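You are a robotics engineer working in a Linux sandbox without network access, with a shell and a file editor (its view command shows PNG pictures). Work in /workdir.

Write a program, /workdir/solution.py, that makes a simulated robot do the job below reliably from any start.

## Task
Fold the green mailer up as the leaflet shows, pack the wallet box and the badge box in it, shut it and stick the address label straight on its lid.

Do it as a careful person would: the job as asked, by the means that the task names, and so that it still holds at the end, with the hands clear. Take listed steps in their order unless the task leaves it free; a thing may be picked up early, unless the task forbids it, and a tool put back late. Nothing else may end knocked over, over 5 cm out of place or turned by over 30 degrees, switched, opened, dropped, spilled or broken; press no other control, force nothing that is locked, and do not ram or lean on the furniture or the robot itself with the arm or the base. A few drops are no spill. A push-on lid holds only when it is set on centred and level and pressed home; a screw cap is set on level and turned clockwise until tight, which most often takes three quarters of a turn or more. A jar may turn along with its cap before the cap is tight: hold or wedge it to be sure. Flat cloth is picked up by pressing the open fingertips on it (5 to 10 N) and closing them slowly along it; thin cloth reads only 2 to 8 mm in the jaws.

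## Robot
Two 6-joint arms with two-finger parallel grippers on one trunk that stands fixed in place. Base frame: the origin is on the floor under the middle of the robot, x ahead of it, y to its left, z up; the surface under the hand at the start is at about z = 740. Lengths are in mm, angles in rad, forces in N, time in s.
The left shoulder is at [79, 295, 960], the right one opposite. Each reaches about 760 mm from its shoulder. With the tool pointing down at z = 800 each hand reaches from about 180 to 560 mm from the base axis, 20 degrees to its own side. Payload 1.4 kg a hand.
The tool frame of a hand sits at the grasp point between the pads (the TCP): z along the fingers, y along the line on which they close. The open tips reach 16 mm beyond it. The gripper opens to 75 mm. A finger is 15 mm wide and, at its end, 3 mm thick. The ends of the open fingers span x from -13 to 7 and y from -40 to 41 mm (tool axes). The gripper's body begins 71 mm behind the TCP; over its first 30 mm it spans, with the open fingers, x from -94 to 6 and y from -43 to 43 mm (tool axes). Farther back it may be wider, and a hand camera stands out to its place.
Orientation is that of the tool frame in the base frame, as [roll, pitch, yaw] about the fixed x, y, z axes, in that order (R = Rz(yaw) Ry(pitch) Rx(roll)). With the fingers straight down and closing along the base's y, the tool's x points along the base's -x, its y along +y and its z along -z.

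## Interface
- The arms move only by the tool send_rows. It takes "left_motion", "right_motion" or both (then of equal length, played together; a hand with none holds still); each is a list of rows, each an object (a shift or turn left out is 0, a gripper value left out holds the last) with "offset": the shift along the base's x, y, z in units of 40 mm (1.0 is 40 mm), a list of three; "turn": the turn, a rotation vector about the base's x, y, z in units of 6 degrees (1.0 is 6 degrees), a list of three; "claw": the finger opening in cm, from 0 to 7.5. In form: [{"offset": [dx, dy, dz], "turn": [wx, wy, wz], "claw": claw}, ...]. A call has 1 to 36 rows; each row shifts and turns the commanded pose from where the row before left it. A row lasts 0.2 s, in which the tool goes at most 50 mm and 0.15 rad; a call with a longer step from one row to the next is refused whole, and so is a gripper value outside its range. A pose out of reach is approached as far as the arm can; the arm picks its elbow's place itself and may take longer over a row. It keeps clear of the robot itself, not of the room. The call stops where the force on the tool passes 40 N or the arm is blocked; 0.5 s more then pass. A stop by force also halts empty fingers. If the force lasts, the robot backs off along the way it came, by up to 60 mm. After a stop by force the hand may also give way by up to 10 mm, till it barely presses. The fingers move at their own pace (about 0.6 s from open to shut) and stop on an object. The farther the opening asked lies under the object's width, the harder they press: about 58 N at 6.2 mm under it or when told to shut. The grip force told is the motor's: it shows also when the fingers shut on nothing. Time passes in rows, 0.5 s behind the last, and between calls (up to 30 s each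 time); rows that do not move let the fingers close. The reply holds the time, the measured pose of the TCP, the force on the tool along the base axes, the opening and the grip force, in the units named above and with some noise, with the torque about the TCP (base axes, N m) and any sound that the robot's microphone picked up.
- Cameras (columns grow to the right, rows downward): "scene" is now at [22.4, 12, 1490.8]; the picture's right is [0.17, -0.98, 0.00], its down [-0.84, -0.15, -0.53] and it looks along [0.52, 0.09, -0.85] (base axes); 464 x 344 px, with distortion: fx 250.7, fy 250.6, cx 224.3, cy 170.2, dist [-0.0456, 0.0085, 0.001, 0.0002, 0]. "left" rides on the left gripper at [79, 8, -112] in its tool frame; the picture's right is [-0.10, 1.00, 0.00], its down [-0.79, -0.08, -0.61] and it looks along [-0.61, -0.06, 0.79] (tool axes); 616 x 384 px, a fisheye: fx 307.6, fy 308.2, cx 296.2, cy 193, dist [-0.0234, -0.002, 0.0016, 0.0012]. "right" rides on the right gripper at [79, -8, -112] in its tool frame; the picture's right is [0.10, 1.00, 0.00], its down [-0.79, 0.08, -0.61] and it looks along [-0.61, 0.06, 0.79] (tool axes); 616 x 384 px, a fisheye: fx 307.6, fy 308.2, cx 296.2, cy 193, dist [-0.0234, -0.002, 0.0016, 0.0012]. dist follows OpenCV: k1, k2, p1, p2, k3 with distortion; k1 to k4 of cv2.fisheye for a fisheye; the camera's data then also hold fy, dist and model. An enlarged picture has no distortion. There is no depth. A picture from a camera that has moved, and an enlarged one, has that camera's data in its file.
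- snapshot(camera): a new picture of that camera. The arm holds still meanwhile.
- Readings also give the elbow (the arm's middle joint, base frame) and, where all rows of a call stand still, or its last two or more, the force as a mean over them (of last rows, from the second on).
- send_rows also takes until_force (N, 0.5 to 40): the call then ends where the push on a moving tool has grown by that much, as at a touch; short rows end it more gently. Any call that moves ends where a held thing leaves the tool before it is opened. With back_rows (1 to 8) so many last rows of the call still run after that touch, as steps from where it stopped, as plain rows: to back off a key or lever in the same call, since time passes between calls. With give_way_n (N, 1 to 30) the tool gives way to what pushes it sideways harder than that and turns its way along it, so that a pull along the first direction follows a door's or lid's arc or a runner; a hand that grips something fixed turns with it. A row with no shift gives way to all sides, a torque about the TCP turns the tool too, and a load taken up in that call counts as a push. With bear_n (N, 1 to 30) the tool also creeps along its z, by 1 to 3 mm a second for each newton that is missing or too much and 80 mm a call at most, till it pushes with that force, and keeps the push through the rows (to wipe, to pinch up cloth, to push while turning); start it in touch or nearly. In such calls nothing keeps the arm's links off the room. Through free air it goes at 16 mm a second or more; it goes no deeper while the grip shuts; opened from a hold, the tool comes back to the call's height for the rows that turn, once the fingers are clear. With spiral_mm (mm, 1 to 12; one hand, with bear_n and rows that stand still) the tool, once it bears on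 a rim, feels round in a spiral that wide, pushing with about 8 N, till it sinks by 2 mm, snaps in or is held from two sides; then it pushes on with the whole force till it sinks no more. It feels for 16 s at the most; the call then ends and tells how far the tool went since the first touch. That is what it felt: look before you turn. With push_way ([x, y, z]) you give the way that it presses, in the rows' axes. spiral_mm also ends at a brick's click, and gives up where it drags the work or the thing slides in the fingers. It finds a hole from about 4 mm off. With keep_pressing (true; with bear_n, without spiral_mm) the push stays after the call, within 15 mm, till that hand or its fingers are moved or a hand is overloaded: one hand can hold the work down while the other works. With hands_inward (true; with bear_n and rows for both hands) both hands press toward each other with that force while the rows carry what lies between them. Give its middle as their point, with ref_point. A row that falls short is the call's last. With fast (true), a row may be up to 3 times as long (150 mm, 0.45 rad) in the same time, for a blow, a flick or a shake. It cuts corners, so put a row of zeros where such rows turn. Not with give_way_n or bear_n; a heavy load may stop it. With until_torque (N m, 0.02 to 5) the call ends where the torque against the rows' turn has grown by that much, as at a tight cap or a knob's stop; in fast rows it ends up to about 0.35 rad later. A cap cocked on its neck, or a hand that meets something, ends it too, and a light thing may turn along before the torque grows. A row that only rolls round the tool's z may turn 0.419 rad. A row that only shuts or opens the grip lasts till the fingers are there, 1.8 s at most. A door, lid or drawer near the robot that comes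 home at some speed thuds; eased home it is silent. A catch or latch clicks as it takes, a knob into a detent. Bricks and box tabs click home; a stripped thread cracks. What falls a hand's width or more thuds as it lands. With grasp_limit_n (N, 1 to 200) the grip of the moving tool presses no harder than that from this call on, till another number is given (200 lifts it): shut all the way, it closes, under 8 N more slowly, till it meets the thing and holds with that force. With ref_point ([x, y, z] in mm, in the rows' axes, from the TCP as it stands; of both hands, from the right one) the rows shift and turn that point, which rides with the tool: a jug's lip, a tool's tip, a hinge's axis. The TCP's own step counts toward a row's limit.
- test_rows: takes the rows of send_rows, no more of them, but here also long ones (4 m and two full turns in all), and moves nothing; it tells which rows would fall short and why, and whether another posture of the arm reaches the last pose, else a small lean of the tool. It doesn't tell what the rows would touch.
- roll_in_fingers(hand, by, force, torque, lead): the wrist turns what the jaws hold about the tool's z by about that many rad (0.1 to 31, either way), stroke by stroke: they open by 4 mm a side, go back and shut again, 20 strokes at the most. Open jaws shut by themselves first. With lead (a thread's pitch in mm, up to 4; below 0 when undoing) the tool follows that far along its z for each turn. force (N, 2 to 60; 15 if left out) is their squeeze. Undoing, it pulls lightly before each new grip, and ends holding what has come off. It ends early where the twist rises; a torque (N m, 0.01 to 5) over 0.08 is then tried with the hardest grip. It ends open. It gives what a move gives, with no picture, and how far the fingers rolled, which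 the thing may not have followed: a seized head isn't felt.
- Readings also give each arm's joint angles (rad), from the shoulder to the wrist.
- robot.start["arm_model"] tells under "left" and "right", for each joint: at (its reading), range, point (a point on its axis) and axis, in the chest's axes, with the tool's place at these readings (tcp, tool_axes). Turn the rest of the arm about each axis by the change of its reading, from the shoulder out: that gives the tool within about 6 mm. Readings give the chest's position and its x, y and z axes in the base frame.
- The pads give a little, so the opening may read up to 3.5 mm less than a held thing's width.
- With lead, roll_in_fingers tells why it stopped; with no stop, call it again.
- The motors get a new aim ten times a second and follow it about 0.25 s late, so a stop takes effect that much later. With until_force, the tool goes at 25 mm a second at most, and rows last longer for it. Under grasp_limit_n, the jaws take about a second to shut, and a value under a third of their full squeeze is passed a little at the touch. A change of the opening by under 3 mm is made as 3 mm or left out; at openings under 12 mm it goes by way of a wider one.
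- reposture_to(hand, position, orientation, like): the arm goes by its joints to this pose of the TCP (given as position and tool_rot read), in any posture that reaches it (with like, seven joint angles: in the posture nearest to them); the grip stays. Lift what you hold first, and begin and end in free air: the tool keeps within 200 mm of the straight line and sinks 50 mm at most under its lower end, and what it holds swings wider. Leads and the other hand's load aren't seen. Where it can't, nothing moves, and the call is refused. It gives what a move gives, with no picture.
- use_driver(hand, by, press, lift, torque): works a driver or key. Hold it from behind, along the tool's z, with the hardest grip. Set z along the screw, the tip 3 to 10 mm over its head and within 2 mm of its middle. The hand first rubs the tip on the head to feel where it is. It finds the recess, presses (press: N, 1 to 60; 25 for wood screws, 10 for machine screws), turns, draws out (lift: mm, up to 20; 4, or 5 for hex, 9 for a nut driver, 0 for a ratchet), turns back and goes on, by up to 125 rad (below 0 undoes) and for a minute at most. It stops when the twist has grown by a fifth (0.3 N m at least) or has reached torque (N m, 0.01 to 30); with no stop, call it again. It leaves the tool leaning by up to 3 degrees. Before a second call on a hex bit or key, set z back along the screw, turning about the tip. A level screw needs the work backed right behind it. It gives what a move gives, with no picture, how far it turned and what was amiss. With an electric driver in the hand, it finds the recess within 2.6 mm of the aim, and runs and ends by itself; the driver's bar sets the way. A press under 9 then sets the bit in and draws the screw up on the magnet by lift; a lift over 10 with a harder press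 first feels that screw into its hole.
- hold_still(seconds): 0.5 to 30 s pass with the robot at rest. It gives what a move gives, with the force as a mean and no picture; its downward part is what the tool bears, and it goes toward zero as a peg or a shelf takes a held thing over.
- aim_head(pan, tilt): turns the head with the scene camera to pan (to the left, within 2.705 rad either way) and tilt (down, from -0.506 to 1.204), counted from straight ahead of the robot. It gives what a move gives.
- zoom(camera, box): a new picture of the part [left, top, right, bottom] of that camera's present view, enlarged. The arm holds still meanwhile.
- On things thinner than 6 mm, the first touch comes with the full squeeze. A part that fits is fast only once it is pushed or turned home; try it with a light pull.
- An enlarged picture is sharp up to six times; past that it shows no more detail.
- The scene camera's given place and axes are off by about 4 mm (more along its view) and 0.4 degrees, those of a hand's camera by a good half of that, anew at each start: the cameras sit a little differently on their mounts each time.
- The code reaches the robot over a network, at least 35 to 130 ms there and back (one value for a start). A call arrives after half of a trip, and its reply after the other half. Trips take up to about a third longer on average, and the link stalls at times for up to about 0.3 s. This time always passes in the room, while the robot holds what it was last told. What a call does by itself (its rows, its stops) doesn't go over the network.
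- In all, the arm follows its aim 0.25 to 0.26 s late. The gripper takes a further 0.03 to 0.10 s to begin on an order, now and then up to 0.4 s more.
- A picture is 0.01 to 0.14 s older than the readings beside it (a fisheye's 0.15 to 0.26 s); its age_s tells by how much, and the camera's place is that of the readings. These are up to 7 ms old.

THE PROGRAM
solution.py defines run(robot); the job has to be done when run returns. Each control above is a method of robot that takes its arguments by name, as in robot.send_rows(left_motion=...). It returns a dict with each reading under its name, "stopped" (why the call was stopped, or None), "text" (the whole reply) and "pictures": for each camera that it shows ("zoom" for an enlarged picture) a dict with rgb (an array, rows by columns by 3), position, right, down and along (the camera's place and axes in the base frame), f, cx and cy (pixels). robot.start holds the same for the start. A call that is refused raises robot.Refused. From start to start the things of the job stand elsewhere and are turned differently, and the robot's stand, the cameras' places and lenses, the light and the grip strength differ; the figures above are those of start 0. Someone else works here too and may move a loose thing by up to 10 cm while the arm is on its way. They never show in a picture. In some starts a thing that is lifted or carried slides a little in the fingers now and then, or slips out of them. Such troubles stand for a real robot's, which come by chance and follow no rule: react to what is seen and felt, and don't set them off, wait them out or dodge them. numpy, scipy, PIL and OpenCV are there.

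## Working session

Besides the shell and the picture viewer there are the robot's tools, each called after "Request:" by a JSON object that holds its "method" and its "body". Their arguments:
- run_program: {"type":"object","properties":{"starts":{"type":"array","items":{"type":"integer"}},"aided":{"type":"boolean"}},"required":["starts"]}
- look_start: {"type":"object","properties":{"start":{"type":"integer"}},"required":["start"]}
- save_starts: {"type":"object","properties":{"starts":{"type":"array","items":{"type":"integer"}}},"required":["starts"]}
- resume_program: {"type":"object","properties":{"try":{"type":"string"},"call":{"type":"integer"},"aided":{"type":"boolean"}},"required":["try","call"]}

Start 0 reads:
clock: 0.0
left_position: [335.9, 211.7, 955.3]
left_tool_rot: [3.138, 0.014, 3.14]
left_contact_force: [-0.4, -0.5, -0.4]
left_torque: [-0.02, 0.0, 0.0]
left_width: 75.1
left_finger_force: 0.1
left_joint angles: [0.272, 0.218, 0.0, 1.677, 1.234, 1.578, 0.272]
left_elbow: [135.0, 279.0, 1218.0]
right_position: [265.1, -41.1, 957.3]
right_tool_rot: [-3.133, -0.021, -3.136]
right_contact_force: [0.4, -0.4, -0.3]
right_torque: [0.02, 0.0, 0.03]
right_width: 75.1
right_finger_force: 0.1
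right_joint angles: [0.801, 0.358, 0.0, 1.494, 1.309, 1.562, 0.796]
right_elbow: [138.1, -219.0, 1206.9]
chest position: [0.2, 0.0, 959.9]
chest axes: [[1.0, -0.0004, 0.0], [0.0004, 1.0, 0.0], [0.0, 0.0, 1.0]]
head pan, tilt: [0.173, 1.014]
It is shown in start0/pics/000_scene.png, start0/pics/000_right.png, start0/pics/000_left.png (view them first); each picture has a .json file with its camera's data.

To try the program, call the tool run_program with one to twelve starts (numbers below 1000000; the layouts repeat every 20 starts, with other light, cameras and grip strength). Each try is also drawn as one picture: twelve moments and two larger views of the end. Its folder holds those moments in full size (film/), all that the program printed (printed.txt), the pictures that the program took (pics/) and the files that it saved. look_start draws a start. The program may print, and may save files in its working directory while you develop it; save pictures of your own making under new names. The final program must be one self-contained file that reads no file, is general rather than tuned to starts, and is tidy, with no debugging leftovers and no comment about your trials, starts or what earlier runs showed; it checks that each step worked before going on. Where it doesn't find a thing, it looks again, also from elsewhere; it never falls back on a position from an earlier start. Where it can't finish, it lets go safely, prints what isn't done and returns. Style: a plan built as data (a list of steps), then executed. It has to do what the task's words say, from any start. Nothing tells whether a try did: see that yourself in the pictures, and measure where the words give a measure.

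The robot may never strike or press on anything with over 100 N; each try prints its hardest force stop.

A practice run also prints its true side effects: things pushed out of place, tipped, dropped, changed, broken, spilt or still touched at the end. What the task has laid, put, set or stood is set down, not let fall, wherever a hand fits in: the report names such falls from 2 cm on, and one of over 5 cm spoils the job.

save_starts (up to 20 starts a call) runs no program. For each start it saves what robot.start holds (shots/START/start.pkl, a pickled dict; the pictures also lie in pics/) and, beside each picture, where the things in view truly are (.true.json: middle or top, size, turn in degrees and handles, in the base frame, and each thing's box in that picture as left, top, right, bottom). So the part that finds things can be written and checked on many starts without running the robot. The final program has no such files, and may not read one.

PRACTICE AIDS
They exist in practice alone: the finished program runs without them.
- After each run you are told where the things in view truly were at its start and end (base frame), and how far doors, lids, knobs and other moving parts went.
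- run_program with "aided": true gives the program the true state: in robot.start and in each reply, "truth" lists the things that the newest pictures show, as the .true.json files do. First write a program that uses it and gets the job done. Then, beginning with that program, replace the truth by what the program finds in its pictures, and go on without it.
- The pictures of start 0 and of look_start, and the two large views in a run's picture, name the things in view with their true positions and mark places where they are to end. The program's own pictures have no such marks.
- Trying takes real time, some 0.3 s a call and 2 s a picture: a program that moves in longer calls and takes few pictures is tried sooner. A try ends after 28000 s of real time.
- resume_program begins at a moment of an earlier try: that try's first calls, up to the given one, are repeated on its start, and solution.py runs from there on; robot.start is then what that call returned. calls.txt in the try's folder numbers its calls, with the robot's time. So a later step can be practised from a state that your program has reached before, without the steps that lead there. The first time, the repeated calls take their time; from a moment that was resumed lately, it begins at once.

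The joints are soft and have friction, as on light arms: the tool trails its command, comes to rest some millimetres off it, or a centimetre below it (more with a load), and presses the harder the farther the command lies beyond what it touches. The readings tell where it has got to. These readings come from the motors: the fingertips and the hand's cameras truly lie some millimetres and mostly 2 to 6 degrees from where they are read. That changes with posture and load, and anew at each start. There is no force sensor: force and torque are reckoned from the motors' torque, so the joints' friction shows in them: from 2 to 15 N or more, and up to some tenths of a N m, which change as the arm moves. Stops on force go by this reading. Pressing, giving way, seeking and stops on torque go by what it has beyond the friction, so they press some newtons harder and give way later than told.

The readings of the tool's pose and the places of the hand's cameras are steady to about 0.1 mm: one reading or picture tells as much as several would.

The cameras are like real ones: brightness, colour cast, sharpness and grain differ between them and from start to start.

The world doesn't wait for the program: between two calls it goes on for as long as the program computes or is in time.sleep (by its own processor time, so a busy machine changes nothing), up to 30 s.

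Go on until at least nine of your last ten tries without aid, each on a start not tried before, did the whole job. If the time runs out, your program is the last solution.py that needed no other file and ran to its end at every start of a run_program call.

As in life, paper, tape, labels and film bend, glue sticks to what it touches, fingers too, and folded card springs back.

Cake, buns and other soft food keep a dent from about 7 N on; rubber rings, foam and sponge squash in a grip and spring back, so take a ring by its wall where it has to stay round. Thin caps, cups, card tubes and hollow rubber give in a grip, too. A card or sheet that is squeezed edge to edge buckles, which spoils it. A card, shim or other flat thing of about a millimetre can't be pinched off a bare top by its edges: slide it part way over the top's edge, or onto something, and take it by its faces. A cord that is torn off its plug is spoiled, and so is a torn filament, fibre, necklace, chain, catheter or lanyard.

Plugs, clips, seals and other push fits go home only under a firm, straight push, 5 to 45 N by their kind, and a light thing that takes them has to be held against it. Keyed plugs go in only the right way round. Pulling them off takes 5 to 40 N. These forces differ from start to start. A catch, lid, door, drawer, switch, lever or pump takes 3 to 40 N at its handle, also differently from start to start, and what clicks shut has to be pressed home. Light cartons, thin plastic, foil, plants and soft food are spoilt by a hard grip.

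```bash
cd /workdir; ls -laR . | head -100; nproc; free -g; python3 -V; python3 -c "import cv2, scipy, numpy; print(cv2.__version__, scipy.__version__, numpy.__version__)"
```

```text
.:
total 16
drwxr-xr-x  4 agent agent 4096 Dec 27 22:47 .
drwxr-xr-x 22 root  root  4096 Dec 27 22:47 ..
drwxr-xr-x  2 agent agent 4096 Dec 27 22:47 pics
drwxr-xr-x  3 agent agent 4096 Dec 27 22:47 start0

./pics:
total 8
drwxr-xr-x 2 agent agent 4096 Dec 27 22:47 .
drwxr-xr-x 4 agent agent 4096 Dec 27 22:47 ..

./start0:
total 12
drwxr-xr-x 3 agent agent 4096 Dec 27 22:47 .
drwxr-xr-x 4 agent agent 4096 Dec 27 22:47 ..
drwxr-xr-x 2 agent agent 4096 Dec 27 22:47 pics

./start0/pics:
total 856
drwxr-xr-x 2 agent agent   4096 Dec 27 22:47 .
drwxr-xr-x 3 agent agent   4096 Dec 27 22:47 ..
-rw-r--r-- 1 agent agent    273 Jan  1  1970 000_left.json
-rw-r--r-- 1 agent agent 323618 Jan  1  1970 000_left.png
-rw-r--r-- 1 agent agent    273 Jan  1  1970 000_right.json
-rw-r--r-- 1 agent agent 292273 Jan  1  1970 000_right.png
-rw-r--r-- 1 agent agent    269 Jan  1  1970 000_scene.json
-rw-r--r-- 1 agent agent 232629 Jan  1  1970 000_scene.png
2
               total        used        free      shared  buff/cache   available
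Mem:               3           0           3           0           0           3
Swap:              0           0           0
Python 3.13.15
4.12.0 1.16.1 2.3.5
```

View /workdir/start0/pics/000_scene.png

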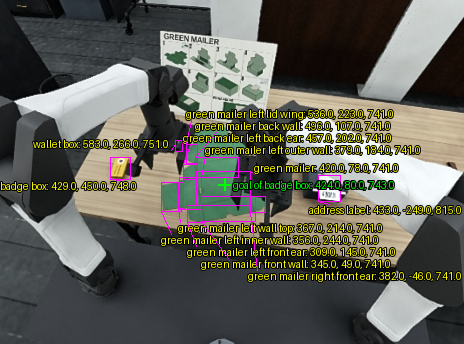

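View /workdir/start0/pics/000_right.png

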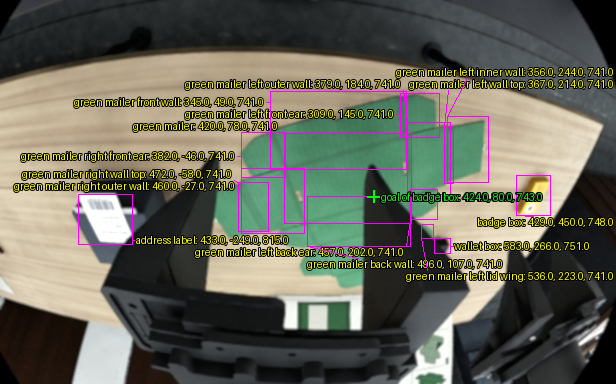

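View /workdir/start0/pics/000_left.png

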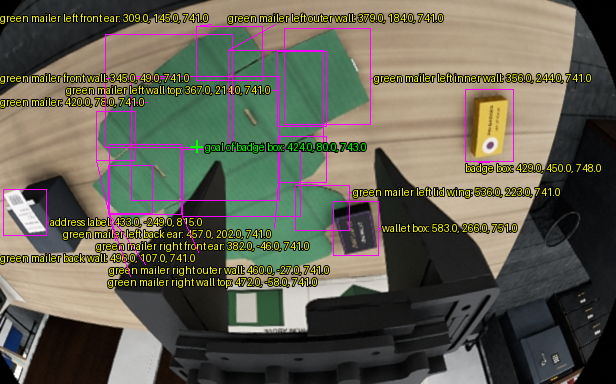

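Request:
{"method": "save_starts", "body": {"starts": [0,1,2,3,4,5,6,7,8,9,10,11,12,13,14,15,16,17,18,19]}}

```text
shots/0: start.pkl, pics/000_scene.true.json, pics/000_right.true.json, pics/000_left.true.json
shots/1: start.pkl, pics/000_scene.true.json, pics/000_right.true.json, pics/000_left.true.json
shots/2: start.pkl, pics/000_scene.true.json, pics/000_right.true.json, pics/000_left.true.json
shots/3: start.pkl, pics/000_scene.true.json, pics/000_right.true.json, pics/000_left.true.json
shots/4: start.pkl, pics/000_scene.true.json, pics/000_right.true.json, pics/000_left.true.json
shots/5: start.pkl, pics/000_scene.true.json, pics/000_right.true.json, pics/000_left.true.json
shots/6: start.pkl, pics/000_scene.true.json, pics/000_right.true.json, pics/000_left.true.json
shots/7: start.pkl, pics/000_scene.true.json, pics/000_right.true.json, pics/000_left.true.json
shots/8: start.pkl, pics/000_scene.true.json, pics/000_right.true.json, pics/000_left.true.json
shots/9: start.pkl, pics/000_scene.true.json, pics/000_right.true.json, pics/000_left.true.json
shots/10: start.pkl, pics/000_scene.true.json, pics/000_right.true.json, pics/000_left.true.json
shots/11: start.pkl, pics/000_scene.true.json, pics/000_right.true.json, pics/000_left.true.json
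shots/12: start.pkl, pics/000_scene.true.json, pics/000_right.true.json, pics/000_left.true.json
shots/13: start.pkl, pics/000_scene.true.json, pics/000_right.true.json, pics/000_left.true.json
shots/14: start.pkl, pics/000_scene.true.json, pics/000_right.true.json, pics/000_left.true.json
shots/15: start.pkl, pics/000_scene.true.json, pics/000_right.true.json, pics/000_left.true.json
shots/16: start.pkl, pics/000_scene.true.json, pics/000_right.true.json, pics/000_left.true.json
shots/17: start.pkl, pics/000_scene.true.json, pics/000_right.true.json, pics/000_left.true.json
shots/18: start.pkl, pics/000_scene.true.json, pics/000_right.true.json, pics/000_left.true.json
shots/19: start.pkl, pics/000_scene.true.json, pics/000_right.true.json, pics/000_left.true.json
```

```bash
cd /workdir; cat start0/pics/*.json
```

```text
{"position": [254.9, 219.1, 1066.0], "right": [0.0989, 0.9951, 0.0061], "down": [0.7786, -0.0812, 0.6223], "along": [0.6197, -0.0567, -0.7827], "f": 307.6, "cx": 296.2, "cy": 193.0, "fy": 308.2, "dist": [-0.0234, -0.002, 0.0016, 0.0012], "model": "fisheye", "age_s": 0.181}{"position": [188.7, -47.9, 1071.5], "right": [-0.1017, 0.9948, -0.0051], "down": [0.7997, 0.0848, 0.5945], "along": [0.5918, 0.0564, -0.8041], "f": 307.6, "cx": 296.2, "cy": 193.0, "fy": 308.2, "dist": [-0.0234, -0.002, 0.0016, 0.0012], "model": "fisheye", "age_s": 0.192}{"position": [22.4, 12.0, 1490.8], "right": [0.1723, -0.985, 0.0], "down": [-0.836, -0.1462, -0.5288], "along": [0.5209, 0.0911, -0.8487], "f": 250.7, "cx": 224.3, "cy": 170.2, "fy": 250.6, "dist": [-0.0456, 0.0085, 0.001, 0.0002, 0], "model": "radial", "age_s": 0.135}
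```

```bash
cd /workdir; ls shots/0 shots/0/pics; python3 -c "
import pickle,json
d=pickle.load(open('shots/0/start.pkl','rb'))
for k,v in d.items():
    if k=='pictures':
        for c,p in v.items(): print(c,{a:(b.shape if hasattr(b,'shape') else b) for a,b in p.items()})
    else: print(k,':',v)
"; cat shots/0/pics/000_left.true.json
```

```text
shots/0:
pics
start.pkl

shots/0/pics:
000_left.json
000_left.png
000_left.true.json
000_right.json
000_right.png
000_right.true.json
000_scene.json
000_scene.png
000_scene.true.json
stopped : None
text : clock: 0.0
left_position: [335.9, 211.7, 955.3]
left_tool_rot: [3.138, 0.014, 3.14]
left_contact_force: [-0.4, -0.5, -0.4]
left_torque: [-0.02, 0.0, 0.0]
left_width: 75.1
left_finger_force: 0.1
left_joint angles: [0.272, 0.218, 0.0, 1.677, 1.234, 1.578, 0.272]
left_elbow: [135.0, 279.0, 1218.0]
right_position: [265.1, -41.1, 957.3]
right_tool_rot: [-3.133, -0.021, -3.136]
right_contact_force: [0.4, -0.4, -0.3]
right_torque: [0.02, 0.0, 0.03]
right_width: 75.1
right_finger_force: 0.1
right_joint angles: [0.801, 0.358, 0.0, 1.494, 1.309, 1.562, 0.796]
right_elbow: [138.1, -219.0, 1206.9]
chest position: [0.2, 0.0, 959.9]
chest axes: [[1.0, -0.0004, 0.0], [0.0004, 1.0, 0.0], [0.0, 0.0, 1.0]]
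head pan, tilt: [0.173, 1.014]
clock : 0.0
left_position : [335.9, 211.7, 955.3]
left_tool_rot : [3.138, 0.014, 3.14]
left_contact_force : [-0.4, -0.5, -0.4]
left_torque : [-0.02, 0.0, 0.0]
left_width : 75.1
left_finger_force : 0.1
left_joint angles : [0.272, 0.218, 0.0, 1.677, 1.234, 1.578, 0.272]
left_elbow : [135.0, 279.0, 1218.0]
right_position : [265.1, -41.1, 957.3]
right_tool_rot : [-3.133, -0.021, -3.136]
right_contact_force : [0.4, -0.4, -0.3]
right_torque : [0.02, 0.0, 0.03]
right_width : 75.1
right_finger_force : 0.1
right_joint angles : [0.801, 0.358, 0.0, 1.494, 1.309, 1.562, 0.796]
right_elbow : [138.1, -219.0, 1206.9]
chest position : [0.2, 0.0, 959.9]
chest axes : [[1.0, -0.0004, 0.0], [0.0004, 1.0, 0.0], [0.0, 0.0, 1.0]]
head pan, tilt : [0.173, 1.014]
scene {'position': (3,), 'right': (3,), 'down': (3,), 'along': (3,), 'f': 250.7, 'cx': 224.3, 'cy': 170.2, 'fy': 250.6, 'dist': (5,), 'model': 'radial', 'age_s': 0.135, 'rgb': (344, 464, 3)}
right {'position': (3,), 'right': (3,), 'down': (3,), 'along': (3,), 'f': 307.6, 'cx': 296.2, 'cy': 193.0, 'fy': 308.2, 'dist': (4,), 'model': 'fisheye', 'age_s': 0.192, 'rgb': (384, 616, 3)}
left {'position': (3,), 'right': (3,), 'down': (3,), 'along': (3,), 'f': 307.6, 'cx': 296.2, 'cy': 193.0, 'fy': 308.2, 'dist': (4,), 'model': 'fisheye', 'age_s': 0.181, 'rgb': (384, 616, 3)}
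arm_model : {'left': {'at': [0.27245, 0.21886, 0.0, 1.67726, 1.23308, 1.57865, 0.27157], 'range': [[-2.58309, 3.01942], [-1.53589, 2.05949], [0.0, 0.0], [0.03491, 3.05433], [-1.53589, 1.53589], [0.03491, 3.10669], [-2.05949, 2.05949]], 'point': [[60.0, 300.0, -40.9], [79.3, 294.6, 0.0], [79.3, 294.6, 0.0], [134.5, 279.2, 257.7], [376.5, 211.5, 236.3], [415.4, 200.7, 162.7], [377.9, 211.4, 127.0]], 'axis': [[0.0, 0.0, -1.0], [0.2692, 0.9631, 0.0], [0.0, 0.0, 0.0], [0.2692, 0.9631, 0.0], [0.2692, 0.9631, 0.0], [0.963, -0.2691, 0.0124], [-0.014, -0.0042, 0.9999]], 'slides': [False, False, False, False, False, False, False], 'tcp': [335.7, 212.0, -4.6], 'tool_axes': [[-0.9999, 0.0009, -0.014], [0.0009, 1.0, 0.0042], [0.014, 0.0042, -0.9999]]}, 'right': {'at': [0.80076, 0.35779, 0.0, 1.49487, 1.30952, 1.5612, 0.79552], 'range': [[-2.58309, 3.01942], [-1.53589, 2.05949], [0.0, 0.0], [0.03491, 3.05433], [-1.53589, 1.53589], [0.03491, 3.10669], [-2.05949, 2.05949]], 'point': [[60.0, -300.0, -40.9], [73.9, -285.6, 0.0], [73.9, -285.6, 0.0], [138.3, -219.2, 247.3], [313.7, -38.3, 236.8], [340.2, -11.1, 161.9], [311.9, -39.7, 127.5]], 'axis': [[0.0, 0.0, 1.0], [-0.7179, 0.6962, 0.0], [0.0, 0.0, 0.0], [-0.7179, 0.6962, 0.0], [-0.7179, 0.6962, 0.0], [-0.696, -0.7177, 0.0207], [-0.0213, -0.0082, -0.9997]], 'slides': [False, False, False, False, False, False, False], 'tcp': [265.2, -41.0, -2.6], 'tool_axes': [[-0.9998, -0.0051, 0.0213], [-0.0053, 1.0, -0.0081], [-0.0213, -0.0082, -0.9997]]}}
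{"time_s": 0.0, "things": [{"name": "green mailer", "centre": [420.0, 78.0, 741.0], "size": [166.0, 103.0, 3.0], "yaw": -69.0, "tilt": 0, "foot_top_z": [740.0, 743.0], "box": [131, 76, 279, 200]}, {"name": "wallet box", "centre": [583.0, 266.0, 751.0], "size": [85.0, 52.0, 18.0], "yaw": -171.0, "tilt": 2, "foot_top_z": [740.0, 762.0], "box": [333, 201, 378, 255]}, {"name": "green mailer inside", "top": [424.0, 80.0, 743.0], "size": [122.0, 76.0], "yaw": -69.0}, {"name": "badge box", "centre": [429.0, 450.0, 748.0], "size": [80.0, 45.0, 17.0], "yaw": -175.0, "tilt": 0, "foot_top_z": [740.0, 757.0], "box": [465, 89, 513, 161]}, {"name": "address label", "centre": [433.0, -249.0, 815.0], "size": [60.0, 85.0, 0.0], "yaw": -88.0, "tilt": 0, "foot_top_z": [814.0, 816.0], "box": [3, 189, 46, 235]}, {"name": "green mailer left wall top", "centre": [367.0, 214.0, 741.0], "moves": "turns", "axis": [0.93, 0.36, 0.0], "pivot": [369.0, 211.0, 741.0], "now": -0.0, "shut_open": [90.0, 0.0], "box": [277, 51, 326, 126]}, {"name": "green mailer left inner wall", "centre": [356.0, 244.0, 741.0], "handles": [[348.0, 264.0, 741.0]], "moves": "turns", "axis": [0.93, 0.36, 0.0], "pivot": [366.0, 217.0, 741.0], "now": -0.0, "shut_open": [90.0, 0.0], "box": [284, 28, 370, 124]}, {"name": "green mailer left outer wall", "centre": [379.0, 184.0, 741.0], "moves": "turns", "axis": [0.93, 0.36, 0.0], "pivot": [390.0, 156.0, 741.0], "now": 0.0, "shut_open": [90.0, 0.0], "box": [228, 50, 323, 149]}, {"name": "green mailer left front ear", "centre": [309.0, 145.0, 741.0], "handles": [[306.0, 162.0, 741.0]], "moves": "turns", "axis": [0.93, 0.36, 0.0], "pivot": [315.0, 123.0, 741.0], "now": -0.0, "shut_open": [90.0, 0.0], "box": [196, 26, 262, 80]}, {"name": "green mailer front wall", "centre": [345.0, 49.0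, 741.0], "moves": "turns", "axis": [-0.36, 0.93, 0.0], "pivot": [372.0, 60.0, 741.0], "now": 0.0, "shut_open": [90.0, 0.0], "box": [105, 34, 232, 147]}, {"name": "green mailer left back ear", "centre": [457.0, 202.0, 741.0], "handles": [[448.0, 217.0, 741.0]], "moves": "turns", "axis": [0.93, 0.36, 0.0], "pivot": [467.0, 182.0, 741.0], "now": 0.0, "shut_open": [90.0, 0.0], "box": [278, 136, 326, 182]}, {"name": "green mailer right front ear", "centre": [382.0, -46.0, 741.0], "handles": [[392.0, -60.0, 741.0]], "moves": "turns", "axis": [-0.93, -0.36, 0.0], "pivot": [372.0, -26.0, 741.0], "now": -0.0, "shut_open": [90.0, 0.0], "box": [96, 111, 135, 160]}, {"name": "green mailer back wall", "centre": [496.0, 107.0, 741.0], "moves": "turns", "axis": [0.36, -0.93, 0.0], "pivot": [468.0, 97.0, 741.0], "now": -0.0, "shut_open": [90.0, 0.0], "box": [182, 149, 300, 216]}, {"name": "green mailer left lid wing", "centre": [536.0, 223.0, 741.0], "handles": [[538.0, 246.0, 741.0]], "moves": "turns", "axis": [0.93, 0.36, 0.0], "pivot": [542.0, 202.0, 741.0], "now": -0.0, "shut_open": [90.0, 0.0], "box": [295, 185, 349, 230]}, {"name": "green mailer right outer wall", "centre": [460.0, -27.0, 741.0], "moves": "turns", "axis": [-0.93, -0.36, 0.0], "pivot": [450.0, 0.0, 741.0], "now": -0.0, "shut_open": [90.0, 0.0], "box": [109, 144, 181, 214]}, {"name": "green mailer right wall top", "centre": [472.0, -58.0, 741.0], "moves": "turns", "axis": [-0.93, -0.36, 0.0], "pivot": [471.0, -55.0, 741.0], "now": -0.0, "shut_open": [90.0, 0.0], "box": [108, 165, 152, 213]}]}
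```

Request:
{"method": "look_start", "body": {"start": 1}}

```text
clock: 0.0
left_position: [300.1, 256.6, 976.4]
left_tool_rot: [-3.128, 0.009, 3.138]
left_contact_force: [0.4, -0.1, -0.4]
left_torque: [0.03, 0.04, 0.02]
left_width: 75.1
left_finger_force: 0.1
left_joint angles: [0.145, 0.047, 0.0, 1.791, 1.293, 1.559, 0.141]
left_elbow: [91.9, 295.1, 1224.1]
right_position: [272.8, -32.9, 956.0]
right_tool_rot: [3.14, 0.014, -3.138]
right_contact_force: [-0.4, 1.2, -0.5]
right_torque: [-0.01, -0.02, 0.01]
right_width: 75.1
right_finger_force: 0.1
right_joint angles: [0.81, 0.372, 0.0, 1.475, 1.283, 1.58, 0.806]
right_elbow: [140.0, -216.0, 1206.1]
chest position: [0.1, 0.1, 960.0]
chest axes: [[1.0, -0.0004, 0.0], [0.0004, 1.0, 0.0], [0.0, 0.0, 1.0]]
head pan, tilt: [0.098, 1.073]
pictures: runs/002_start1/pics/000_scene.png, runs/002_start1/pics/000_right.png, runs/002_start1/pics/000_left.png
```

```bash
cd /workdir; python3 -c "
import pickle,json
for s in range(20):
    T={}
    for c in ['scene','left','right']:
        for t in json.load(open(f'shots/{s}/pics/000_{c}.true.json'))['things']:
            T[t['name']]=t
    d=pickle.load(open(f'shots/{s}/start.pkl','rb'))
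    print(s, d['left_position'], d['right_position'], d['head pan, tilt'])
    for n,t in T.items():
        if 'moves' not in t: print('   ',n,{k:v for k,v in t.items() if k not in('name','box')})
" | head -150
```

```text
0 [335.9, 211.7, 955.3] [265.1, -41.1, 957.3] [0.173, 1.014]
    green mailer {'centre': [420.0, 78.0, 741.0], 'size': [166.0, 103.0, 3.0], 'yaw': -69.0, 'tilt': 0, 'foot_top_z': [740.0, 743.0]}
    wallet box {'centre': [583.0, 266.0, 751.0], 'size': [85.0, 52.0, 18.0], 'yaw': -171.0, 'tilt': 2, 'foot_top_z': [740.0, 762.0]}
    green mailer inside {'top': [424.0, 80.0, 743.0], 'size': [122.0, 76.0], 'yaw': -69.0}
    badge box {'centre': [429.0, 450.0, 748.0], 'size': [80.0, 45.0, 17.0], 'yaw': -175.0, 'tilt': 0, 'foot_top_z': [740.0, 757.0]}
    address label {'centre': [433.0, -249.0, 815.0], 'size': [60.0, 85.0, 0.0], 'yaw': -88.0, 'tilt': 0, 'foot_top_z': [814.0, 816.0]}
1 [300.1, 256.6, 976.4] [272.8, -32.9, 956.0] [0.098, 1.073]
    green mailer {'centre': [314.0, 115.0, 741.0], 'size': [166.0, 103.0, 3.0], 'yaw': -77.0, 'tilt': 0, 'foot_top_z': [740.0, 743.0]}
    wallet box {'centre': [412.0, 325.0, 749.0], 'size': [85.0, 52.0, 18.0], 'yaw': 123.0, 'tilt': 0, 'foot_top_z': [740.0, 758.0]}
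    green mailer inside {'top': [318.0, 116.0, 743.0], 'size': [122.0, 76.0], 'yaw': -77.0}
    badge box {'centre': [558.0, 371.0, 748.0], 'size': [80.0, 45.0, 17.0], 'yaw': -84.0, 'tilt': 0, 'foot_top_z': [740.0, 757.0]}
    address label {'centre': [452.0, -255.0, 815.0], 'size': [60.0, 85.0, 0.0], 'yaw': -61.0, 'tilt': 0, 'foot_top_z': [814.0, 816.0]}
2 [275.5, 1.5, 957.7] [294.8, -261.4, 955.3] [-0.34, 1.157]
    green mailer {'centre': [255.0, -146.0, 741.0], 'size': [166.0, 103.0, 3.0], 'yaw': -81.0, 'tilt': 0, 'foot_top_z': [740.0, 743.0]}
    wallet box {'centre': [357.0, 123.0, 749.0], 'size': [85.0, 52.0, 18.0], 'yaw': 59.0, 'tilt': 0, 'foot_top_z': [740.0, 758.0]}
    green mailer inside {'top': [259.0, -146.0, 743.0], 'size': [122.0, 76.0], 'yaw': -81.0}
    badge box {'centre': [496.0, 209.0, 748.0], 'size': [80.0, 45.0, 17.0], 'yaw': -73.0, 'tilt': 0, 'foot_top_z': [740.0, 757.0]}
    address label {'centre': [243.0, -499.0, 815.0], 'size': [60.0, 85.0, 0.0], 'yaw': -51.0, 'tilt': 0, 'foot_top_z': [814.0, 816.0]}
3 [323.8, 281.4, 980.7] [272.5, 3.4, 957.2] [-0.162, 1.021]
    green mailer {'centre': [290.0, 157.0, 741.0], 'size': [166.0, 103.0, 3.0], 'yaw': -114.0, 'tilt': 0, 'foot_top_z': [740.0, 743.0]}
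    wallet box {'centre': [346.0, 336.0, 752.0], 'size': [85.0, 52.0, 18.0], 'yaw': -107.0, 'tilt': 0, 'foot_top_z': [743.0, 761.0]}
    green mailer inside {'top': [294.0, 156.0, 743.0], 'size': [122.0, 76.0], 'yaw': -114.0}
    badge box {'centre': [511.0, 352.0, 748.0], 'size': [80.0, 45.0, 17.0], 'yaw': -122.0, 'tilt': 0, 'foot_top_z': [740.0, 757.0]}
    address label {'centre': [512.0, -269.0, 815.0], 'size': [60.0, 85.0, 0.0], 'yaw': -122.0, 'tilt': 0, 'foot_top_z': [814.0, 816.0]}
4 [331.5, 298.7, 955.3] [323.0, -83.2, 956.6] [-0.066, 1.154]
    green mailer {'centre': [284.0, 62.0, 742.0], 'size': [166.0, 103.0, 3.0], 'yaw': -70.0, 'tilt': 0, 'foot_top_z': [740.0, 743.0]}
    wallet box {'centre': [232.0, 290.0, 751.0], 'size': [85.0, 52.0, 18.0], 'yaw': -177.0, 'tilt': 4, 'foot_top_z': [740.0, 761.0]}
    green mailer inside {'top': [287.0, 64.0, 743.0], 'size': [122.0, 76.0], 'yaw': -70.0}
    badge box {'centre': [345.0, 283.0, 748.0], 'size': [80.0, 45.0, 17.0], 'yaw': -5.0, 'tilt': 0, 'foot_top_z': [740.0, 757.0]}
    address label {'centre': [368.0, -330.0, 815.0], 'size': [60.0, 85.0, 0.0], 'yaw': -119.0, 'tilt': 0, 'foot_top_z': [814.0, 816.0]}
5 [348.1, 187.1, 956.5] [273.5, -34.3, 980.0] [-0.134, 1.108]
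    green mailer {'centre': [334.0, 62.0, 741.0], 'size': [166.0, 103.0, 3.0], 'yaw': -57.0, 'tilt': 0, 'foot_top_z': [740.0, 743.0]}
    wallet box {'centre': [323.0, 293.0, 749.0], 'size': [85.0, 52.0, 18.0], 'yaw': 141.0, 'tilt': 0, 'foot_top_z': [740.0, 758.0]}
    green mailer inside {'top': [338.0, 64.0, 743.0], 'size': [122.0, 76.0], 'yaw': -57.0}
    badge box {'centre': [627.0, 306.0, 748.0], 'size': [80.0, 45.0, 17.0], 'yaw': -71.0, 'tilt': 0, 'foot_top_z': [740.0, 757.0]}
    address label {'centre': [329.0, -351.0, 815.0], 'size': [60.0, 85.0, 0.0], 'yaw': -79.0, 'tilt': 0, 'foot_top_z': [814.0, 816.0]}
6 [354.4, 174.8, 956.6] [313.1, -115.0, 987.8] [-0.161, 0.916]
    green mailer {'centre': [367.0, -3.0, 741.0], 'size': [166.0, 103.0, 3.0], 'yaw': -54.0, 'tilt': 0, 'foot_top_z': [740.0, 743.0]}
    wallet box {'centre': [578.0, 182.0, 751.0], 'size': [85.0, 52.0, 18.0], 'yaw': -16.0, 'tilt': 3, 'foot_top_z': [740.0, 762.0]}
    green mailer inside {'top': [370.0, -1.0, 743.0], 'size': [122.0, 76.0], 'yaw': -54.0}
    badge box {'centre': [296.0, 269.0, 748.0], 'size': [80.0, 45.0, 17.0], 'yaw': -9.0, 'tilt': 0, 'foot_top_z': [740.0, 757.0]}
    address label {'centre': [499.0, -291.0, 815.0], 'size': [60.0, 85.0, 0.0], 'yaw': -106.0, 'tilt': 0, 'foot_top_z': [814.0, 816.0]}
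7 [273.1, 368.8, 955.1] [274.2, 20.4, 955.8] [0.363, 1.021]
    green mailer {'centre': [311.0, 195.0, 741.0], 'size': [166.0, 103.0, 3.0], 'yaw': -82.0, 'tilt': 0, 'foot_top_z': [740.0, 743.0]}
    wallet box {'centre': [584.0, 301.0, 751.0], 'size': [85.0, 52.0, 18.0], 'yaw': -42.0, 'tilt': 3, 'foot_top_z': [740.0, 761.0]}
    green mailer inside {'top': [315.0, 196.0, 743.0], 'size': [122.0, 76.0], 'yaw': -82.0}
    badge box {'centre': [470.0, 484.0, 748.0], 'size': [80.0, 45.0, 17.0], 'yaw': 48.0, 'tilt': 0, 'foot_top_z': [740.0, 757.0]}
    address label {'centre': [529.0, -138.0, 815.0], 'size': [60.0, 85.0, 0.0], 'yaw': -94.0, 'tilt': 0, 'foot_top_z': [814.0, 816.0]}
8 [314.0, 352.2, 981.0] [271.4, -14.6, 956.7] [0.195, 0.998]
    green mailer {'centre': [450.0, 162.0, 741.0], 'size': [166.0, 103.0, 3.0], 'yaw': -56.0, 'tilt': 0, 'foot_top_z': [740.0, 743.0]}
    wallet box {'centre': [477.0, 414.0, 749.0], 'size': [85.0, 52.0, 18.0], 'yaw': 73.0, 'tilt': 0, 'foot_top_z': [740.0, 758.0]}
    green mailer inside {'top': [453.0, 164.0, 743.0], 'size': [122.0, 76.0], 'yaw': -56.0}
    badge box {'centre': [601.0, 297.0, 751.0], 'size': [80.0, 45.0, 17.0], 'yaw': 120.0, 'tilt': 0, 'foot_top_z': [743.0, 760.0]}
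    address label {'centre': [551.0, -137.0, 815.0], 'size': [60.0, 85.0, 0.0], 'yaw': -67.0, 'tilt': 0, 'foot_top_z': [814.0, 816.0]}
9 [351.5, 182.3, 956.0] [255.2, -91.2, 997.3] [-0.072, 1.129]
    green mailer {'centre': [286.0, 32.0, 742.0], 'size': [166.0, 103.0, 3.0], 'yaw': -118.0, 'tilt': 0, 'foot_top_z': [740.0, 743.0]}
    wallet box {'centre': [440.0, 195.0, 751.0], 'size': [85.0, 52.0, 18.0], 'yaw': -117.0, 'tilt': 4, 'foot_top_z': [740.0, 762.0]}
    green mailer inside {'top': [290.0, 31.0, 743.0], 'size': [122.0, 76.0], 'yaw': -118.0}
    badge box {'centre': [556.0, 253.0, 748.0], 'size': [80.0, 45.0, 17.0], 'yaw': -90.0, 'tilt': 0, 'foot_top_z': [740.0, 757.0]}
    address label {'centre': [446.0, -307.0, 815.0], 'size': [60.0, 85.0, 0.0], 'yaw': -52.0, 'tilt': 0, 'foot_top_z': [814.0, 816.0]}
10 [229.3, 496.8, 1020.2] [267.1, -64.6, 977.9] [-0.082, 1.093]
    green mailer {'centre': [395.0, 98.0, 741.0], 'size': [166.0, 103.0, 3.0], 'yaw': -80.0, 'tilt': 0, 'foot_top_z': [740.0, 743.0]}
    wallet box {'centre': [462.0, 361.0, 749.0], 'size': [85.0, 52.0, 18.0], 'yaw': -114.0, 'tilt': 0, 'foot_top_z': [740.0, 758.0]}
    green mailer inside {'top': [399.0, 99.0, 743.0], 'size': [122.0, 76.0], 'yaw': -80.0}
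    badge box {'centre': [577.0, 192.0, 751.0], 'size': [80.0, 45.0, 17.0], 'yaw': 124.0, 'tilt': 0, 'foot_top_z': [743.0, 760.0]}
    address label {'centre': [536.0, -343.0, 815.0], 'size': [60.0, 85.0, 0.0], 'yaw': -79.0, 'tilt': 0, 'foot_top_z': [814.0, 816.0]}
11 [237.4, 495.7, 953.7] [317.2, -91.0, 956.5] [-0.3, 1.201]
    green mailer {'centre': [314.0, 54.0, 741.0], 'size': [166.0, 103.0, 3.0], 'yaw': -83.0, 'tilt': 0, 'foot_top_z': [740.0, 743.0]}
    wallet box {'centre': [418.0, 272.0, 749.0], 'size': [85.0, 52.0, 18.0], 'yaw': 104.0, 'tilt': 0, 'foot_top_z': [740.0, 758.0]}
    green mailer inside {'top': [318.0, 55.0, 743.0], 'size': [122.0, 76.0], 'yaw': -83.0}
    badge box {'centre': [516.0, 305.0, 748.0], 'size': [80.0, 45.0, 17.0], 'yaw': -37.0, 'tilt': 0, 'foot_top_z': [740.0, 757.0]}
    address label {'centre': [551.0, -385.0, 815.0], 'size': [60.0, 85.0, 0.0], 'yaw': -122.0, 'tilt': 0, 'foot_top_z': [814.0, 816.0]}
12 [342.6, 205.2, 955.9] [318.7, -108.1, 982.8] [0.065, 1.004]
    green mailer {'centre': [448.0, 3.0, 741.0], 'size': [166.0, 103.0, 3.0], 'yaw': -117.0, 'tilt': 0, 'foot_top_z': [740.0, 743.0]}
    wallet box {'centre': [444.0, 290.0, 749.0], 'size': [85.0, 52.0, 18.0], 'yaw': -51.0, 'tilt': 0, 'foot_top_z': [740.0, 758.0]}
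    green mailer inside {'top': [451.0, 1.0, 743.0], 'size': [122.0, 76.0], 'yaw': -117.0}
    badge box {'centre': [615.0, 301.0, 748.0], 'size': [80.0, 45.0, 17.0], 'yaw': -106.0, 'tilt': 0, 'foot_top_z': [740.0, 757.0]}
    address label {'centre': [628.0, -310.0, 815.0], 'size': [60.0, 85.0, 0.0], 'yaw': -73.0, 'tilt': 0, 'foot_top_z': [814.0, 816.0]}
13 [357.9, 165.4, 956.1] [303.2, -128.9, 956.9] [0.096, 1.145]
    green mailer {'centre': [303.0, -37.0, 741.0], 'size': [166.0, 103.0, 3.0], 'yaw': -111.0, 'tilt': 0, 'foot_top_z': [740.0, 743.0]}
    wallet box {'centre': [372.0, 220.0, 749.0], 'size': [85.0, 52.0, 18.0], 'yaw': -3.0, 'tilt': 0, 'foot_top_z': [740.0, 758.0]}
    green mailer inside {'top': [306.0, -38.0, 743.0], 'size': [122.0, 76.0], 'yaw': -111.0}
    badge box {'centre': [234.0, 401.0, 748.0], 'size': [80.0, 45.0, 17.0], 'yaw': -9.0, 'tilt': 0, 'foot_top_z': [740.0, 757.0]}
    address label {'centre': [316.0, -344.0, 815.0], 'size': [60.0, 85.0, 0.0], 'yaw': -80.0, 'tilt': 0, 'foot_top_z': [814.0, 816.0]}
14 [225.9, 501.4, 979.4] [269.6, -57.9, 956.5] [0.014, 1.201]
    green mailer {'centre': [406.0, 57.0, 741.0], 'size': [166.0, 103.0, 3.0], 'yaw': -88.0, 'tilt': 0, 'foot_top_z': [740.0, 743.0]}
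    wallet box {'centre': [450.0, 349.0, 749.0], 'size': [85.0, 52.0, 18.0], 'yaw': -94.0, 'tilt': 0, 'foot_top_z': [740.0, 758.0]}
    green mailer inside {'top': [410.0, 58.0, 743.0], 'size': [122.0, 76.0], 'yaw': -88.0}
    badge box {'centre': [563.0, 351.0, 748.0], 'size': [80.0, 45.0, 17.0], 'yaw': -160.0, 'tilt': 0, 'foot_top_z': [740.0, 757.0]}
    address label {'centre': [511.0, -311.0, 815.0], 'size': [60.0, 85.0, 0.0], 'yaw': -75.0, 'tilt': 0, 'foot_top_z': [814.0, 816.0]}
15 [345.4, 198.0, 956.0] [353.6, -174.3, 956.3] [-0.213, 1.201]
    green mailer {'centre': [342.0, -30.0, 741.0], 'size': [166.0, 103.0, 3.0], 'yaw': -109.0, 'tilt': 0, 'foot_top_z': [740.0, 743.0]}
    wallet box {'centre': [243.0, 250.0, 749.0], 'size': [85.0, 52.0, 18.0], 'yaw': -151.0, 'tilt': 0, 'foot_top_z': [740.0, 758.0]}
    green mailer inside {'top': [346.0, -32.0, 743.0], 'size': [122.0, 76.0], 'yaw': -109.0}
    badge box {'centre': [469.0, 300.0, 748.0], 'size': [80.0, 45.0, 17.0], 'yaw': 67.0, 'tilt': 0, 'foot_top_z': [740.0, 757.0]}
    address label {'centre': [389.0, -404.0, 815.0], 'size': [60.0, 85.0, 0.0], 'yaw': -69.0, 'tilt': 0, 'foot_top_z': [814.0, 816.0]}
16 [294.7, 163.2, 993.1] [307.2, -133.8, 956.4] [-0.101, 1.002]
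    green mailer {'centre': [437.0, 49.0, 742.0], 'size': [166.0, 103.0, 3.0], 'yaw': -114.0, 'tilt': 0, 'foot_top_z': [740.0, 743.0]}
    wallet box {'centre': [462.0, 264.0, 751.0], 'size': [85.0, 52.0, 18.0], 'yaw': -164.0, 'tilt': 5, 'foot_top_z': [740.0, 762.0]}
    green mailer inside {'top': [441.0, 47.0, 743.0], 'size': [122.0, 76.0], 'yaw': -114.0}
    badge box {'centre': [647.0, 156.0, 748.0], 'size': [80.0, 45.0, 17.0], 'yaw': 110.0, 'tilt': 0, 'foot_top_z': [740.0, 757.0]}
    address label {'centre': [406.0, -373.0, 815.0], 'size': [60.0, 85.0, 0.0], 'yaw': -111.0, 'tilt': 0, 'foot_top_z': [814.0, 816.0]}
    label feeder {'centre': [444.0, -388.0, 777.0], 'size': [120.0, 118.0, 75.0], 'yaw': -111.0, 'tilt': 0, 'foot_top_z': [740.0, 815.0]}
17 [325.8, 215.2, 999.3] [321.3, -89.9, 956.6] [0.014, 1.021]
    green mailer {'centre': [338.0, -30.0, 742.0], 'size': [166.0, 103.0, 3.0], 'yaw': -52.0, 'tilt': 0, 'foot_top_z': [740.0, 743.0]}
    wallet box {'centre': [487.0, 214.0, 751.0], 'size': [85.0, 52.0, 18.0], 'yaw': -63.0, 'tilt': 2, 'foot_top_z': [740.0, 761.0]}
    green mailer inside {'top': [341.0, -28.0, 743.0], 'size': [122.0, 76.0], 'yaw': -52.0}
    badge box {'centre': [380.0, 363.0, 748.0], 'size': [80.0, 45.0, 17.0], 'yaw': 32.0, 'tilt': 0, 'foot_top_z': [740.0, 757.0]}
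    address label {'centre': [489.0, -280.0, 815.0], 'size': [60.0, 85.0, 0.0], 'yaw': -124.0, 'tilt': 0, 'foot_top_z': [814.0, 816.0]}
18 [324.3, 228.6, 989.3] [268.4, -58.2, 955.7] [0.0, 1.072]
    green mailer {'centre': [297.0, 59.0, 741.0], 'size': [166.0, 103.0, 3.0], 'yaw': -92.0, 'tilt': 0, 'foot_top_z': [740.0, 743.0]}
    wallet box {'centre': [376.0, 331.0, 749.0], 'size': [85.0, 52.0, 18.0], 'yaw': 87.0, 'tilt': 0, 'foot_top_z': [740.0, 758.0]}
    green mailer inside {'top': [301.0, 59.0, 743.0], 'size': [122.0, 76.0], 'yaw': -92.0}
    badge box {'centre': [503.0, 321.0, 748.0], 'size': [80.0, 45.0, 17.0], 'yaw': 59.0, 'tilt': 0, 'foot_top_z': [740.0, 757.0]}
    address label {'centre': [407.0, -346.0, 815.0], 'size': [60.0, 85.0, 0.0], 'yaw': -126.0, 'tilt': 0, 'foot_top_z': [814.0, 816.0]}
19 [283.8, 275.8, 979.7] [274.3, -27.0, 956.1] [-0.117, 1.018]
    green mailer {'centre': [259.0, 60.0, 741.0], 'size': [166.0, 103.0, 3.0], 'yaw': -118.0, 'tilt': 0, 'foot_top_z': [740.0, 743.0]}
    wallet box {'centre': [283.0, 255.0, 751.0], 'size': [85.0, 52.0, 18.0], 'yaw': -180.0, 'tilt': 2, 'foot_top_z': [740.0, 762.0]}
    green mailer inside {'top': [263.0, 59.0, 743.0], 'size': [122.0, 76.0], 'yaw': -118.0}
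    badge box {'centre': [442.0, 365.0, 748.0], 'size': [80.0, 45.0, 17.0], 'yaw': 154.0, 'tilt': 0, 'foot_top_z': [740.0, 757.0]}
    address label {'centre': [399.0, -271.0, 815.0], 'size': [60.0, 85.0, 0.0], 'yaw': -119.0, 'tilt': 0, 'foot_top_z': [814.0, 816.0]}
```

```bash
cd /workdir; python3 -c "
from PIL import Image
ims=[Image.open(f'shots/{s}/pics/000_scene.png') for s in range(20)]
W=Image.new('RGB',(464*4,344*5))
for i,im in enumerate(ims): W.paste(im,((i%4)*464,(i//4)*344))
W.save('/tmp/all_scene.png')
"
```

```text
(no output)
```

View /tmp/all_scene.png

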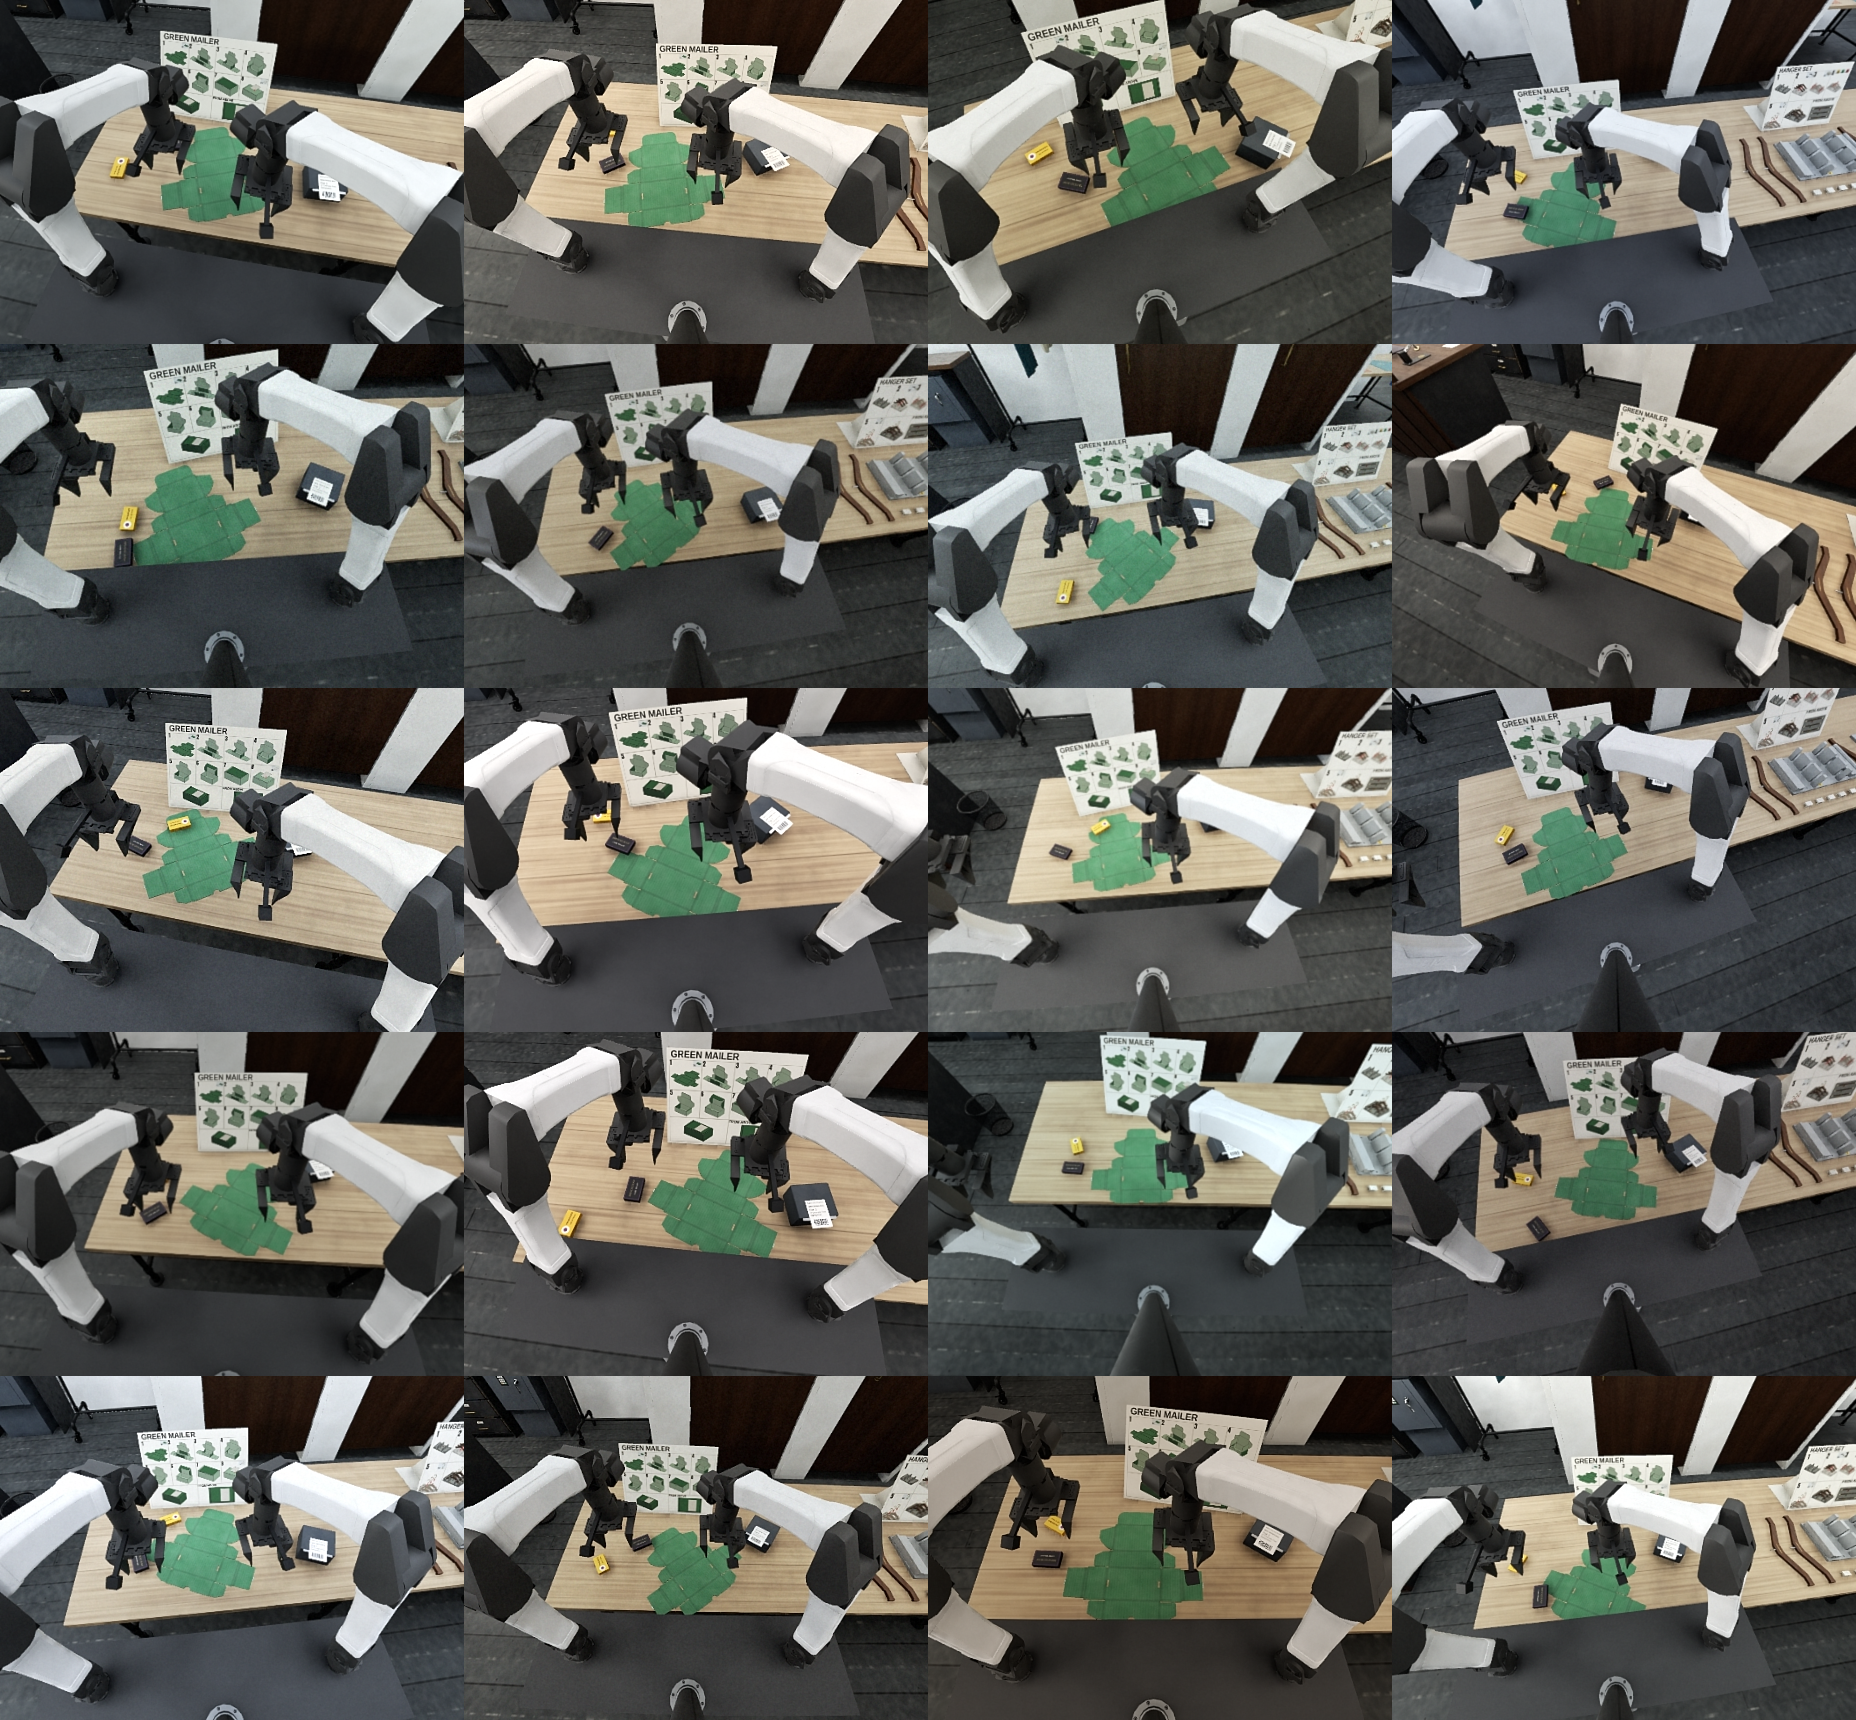

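```bash
cd /workdir; cat > solution.py <<'E'
import numpy as np, json
from PIL import Image
def run(robot):
    print(json.dumps(robot.start.get('truth'),indent=0)[:200])
    def rows(d,n): return [{"offset":list(np.array(d)/40/n)} for _ in range(n)]
    r=robot.send_rows(left_motion=rows([-50,250,50],10), right_motion=rows([0,-350,50],10))
    print(r['text']); print(r.keys())
    r=robot.aim_head(pan=0.1,tilt=0.85)
    print(r['text']); print(r['pictures'].keys())
    r=robot.snapshot(camera='scene')
    print(r['text'])
    for t in r['truth']: print(t)
    for box in ([150,40,310,160],[160,50,240,110],[220,50,300,110],[160,90,240,150],[220,90,300,150],[130,130,310,270],[290,180,370,240]):
        r=robot.zoom(camera='scene',box=box)
        print(r['text'], r['pictures']['zoom']['rgb'].shape)
E
```

```text
(no output)
```

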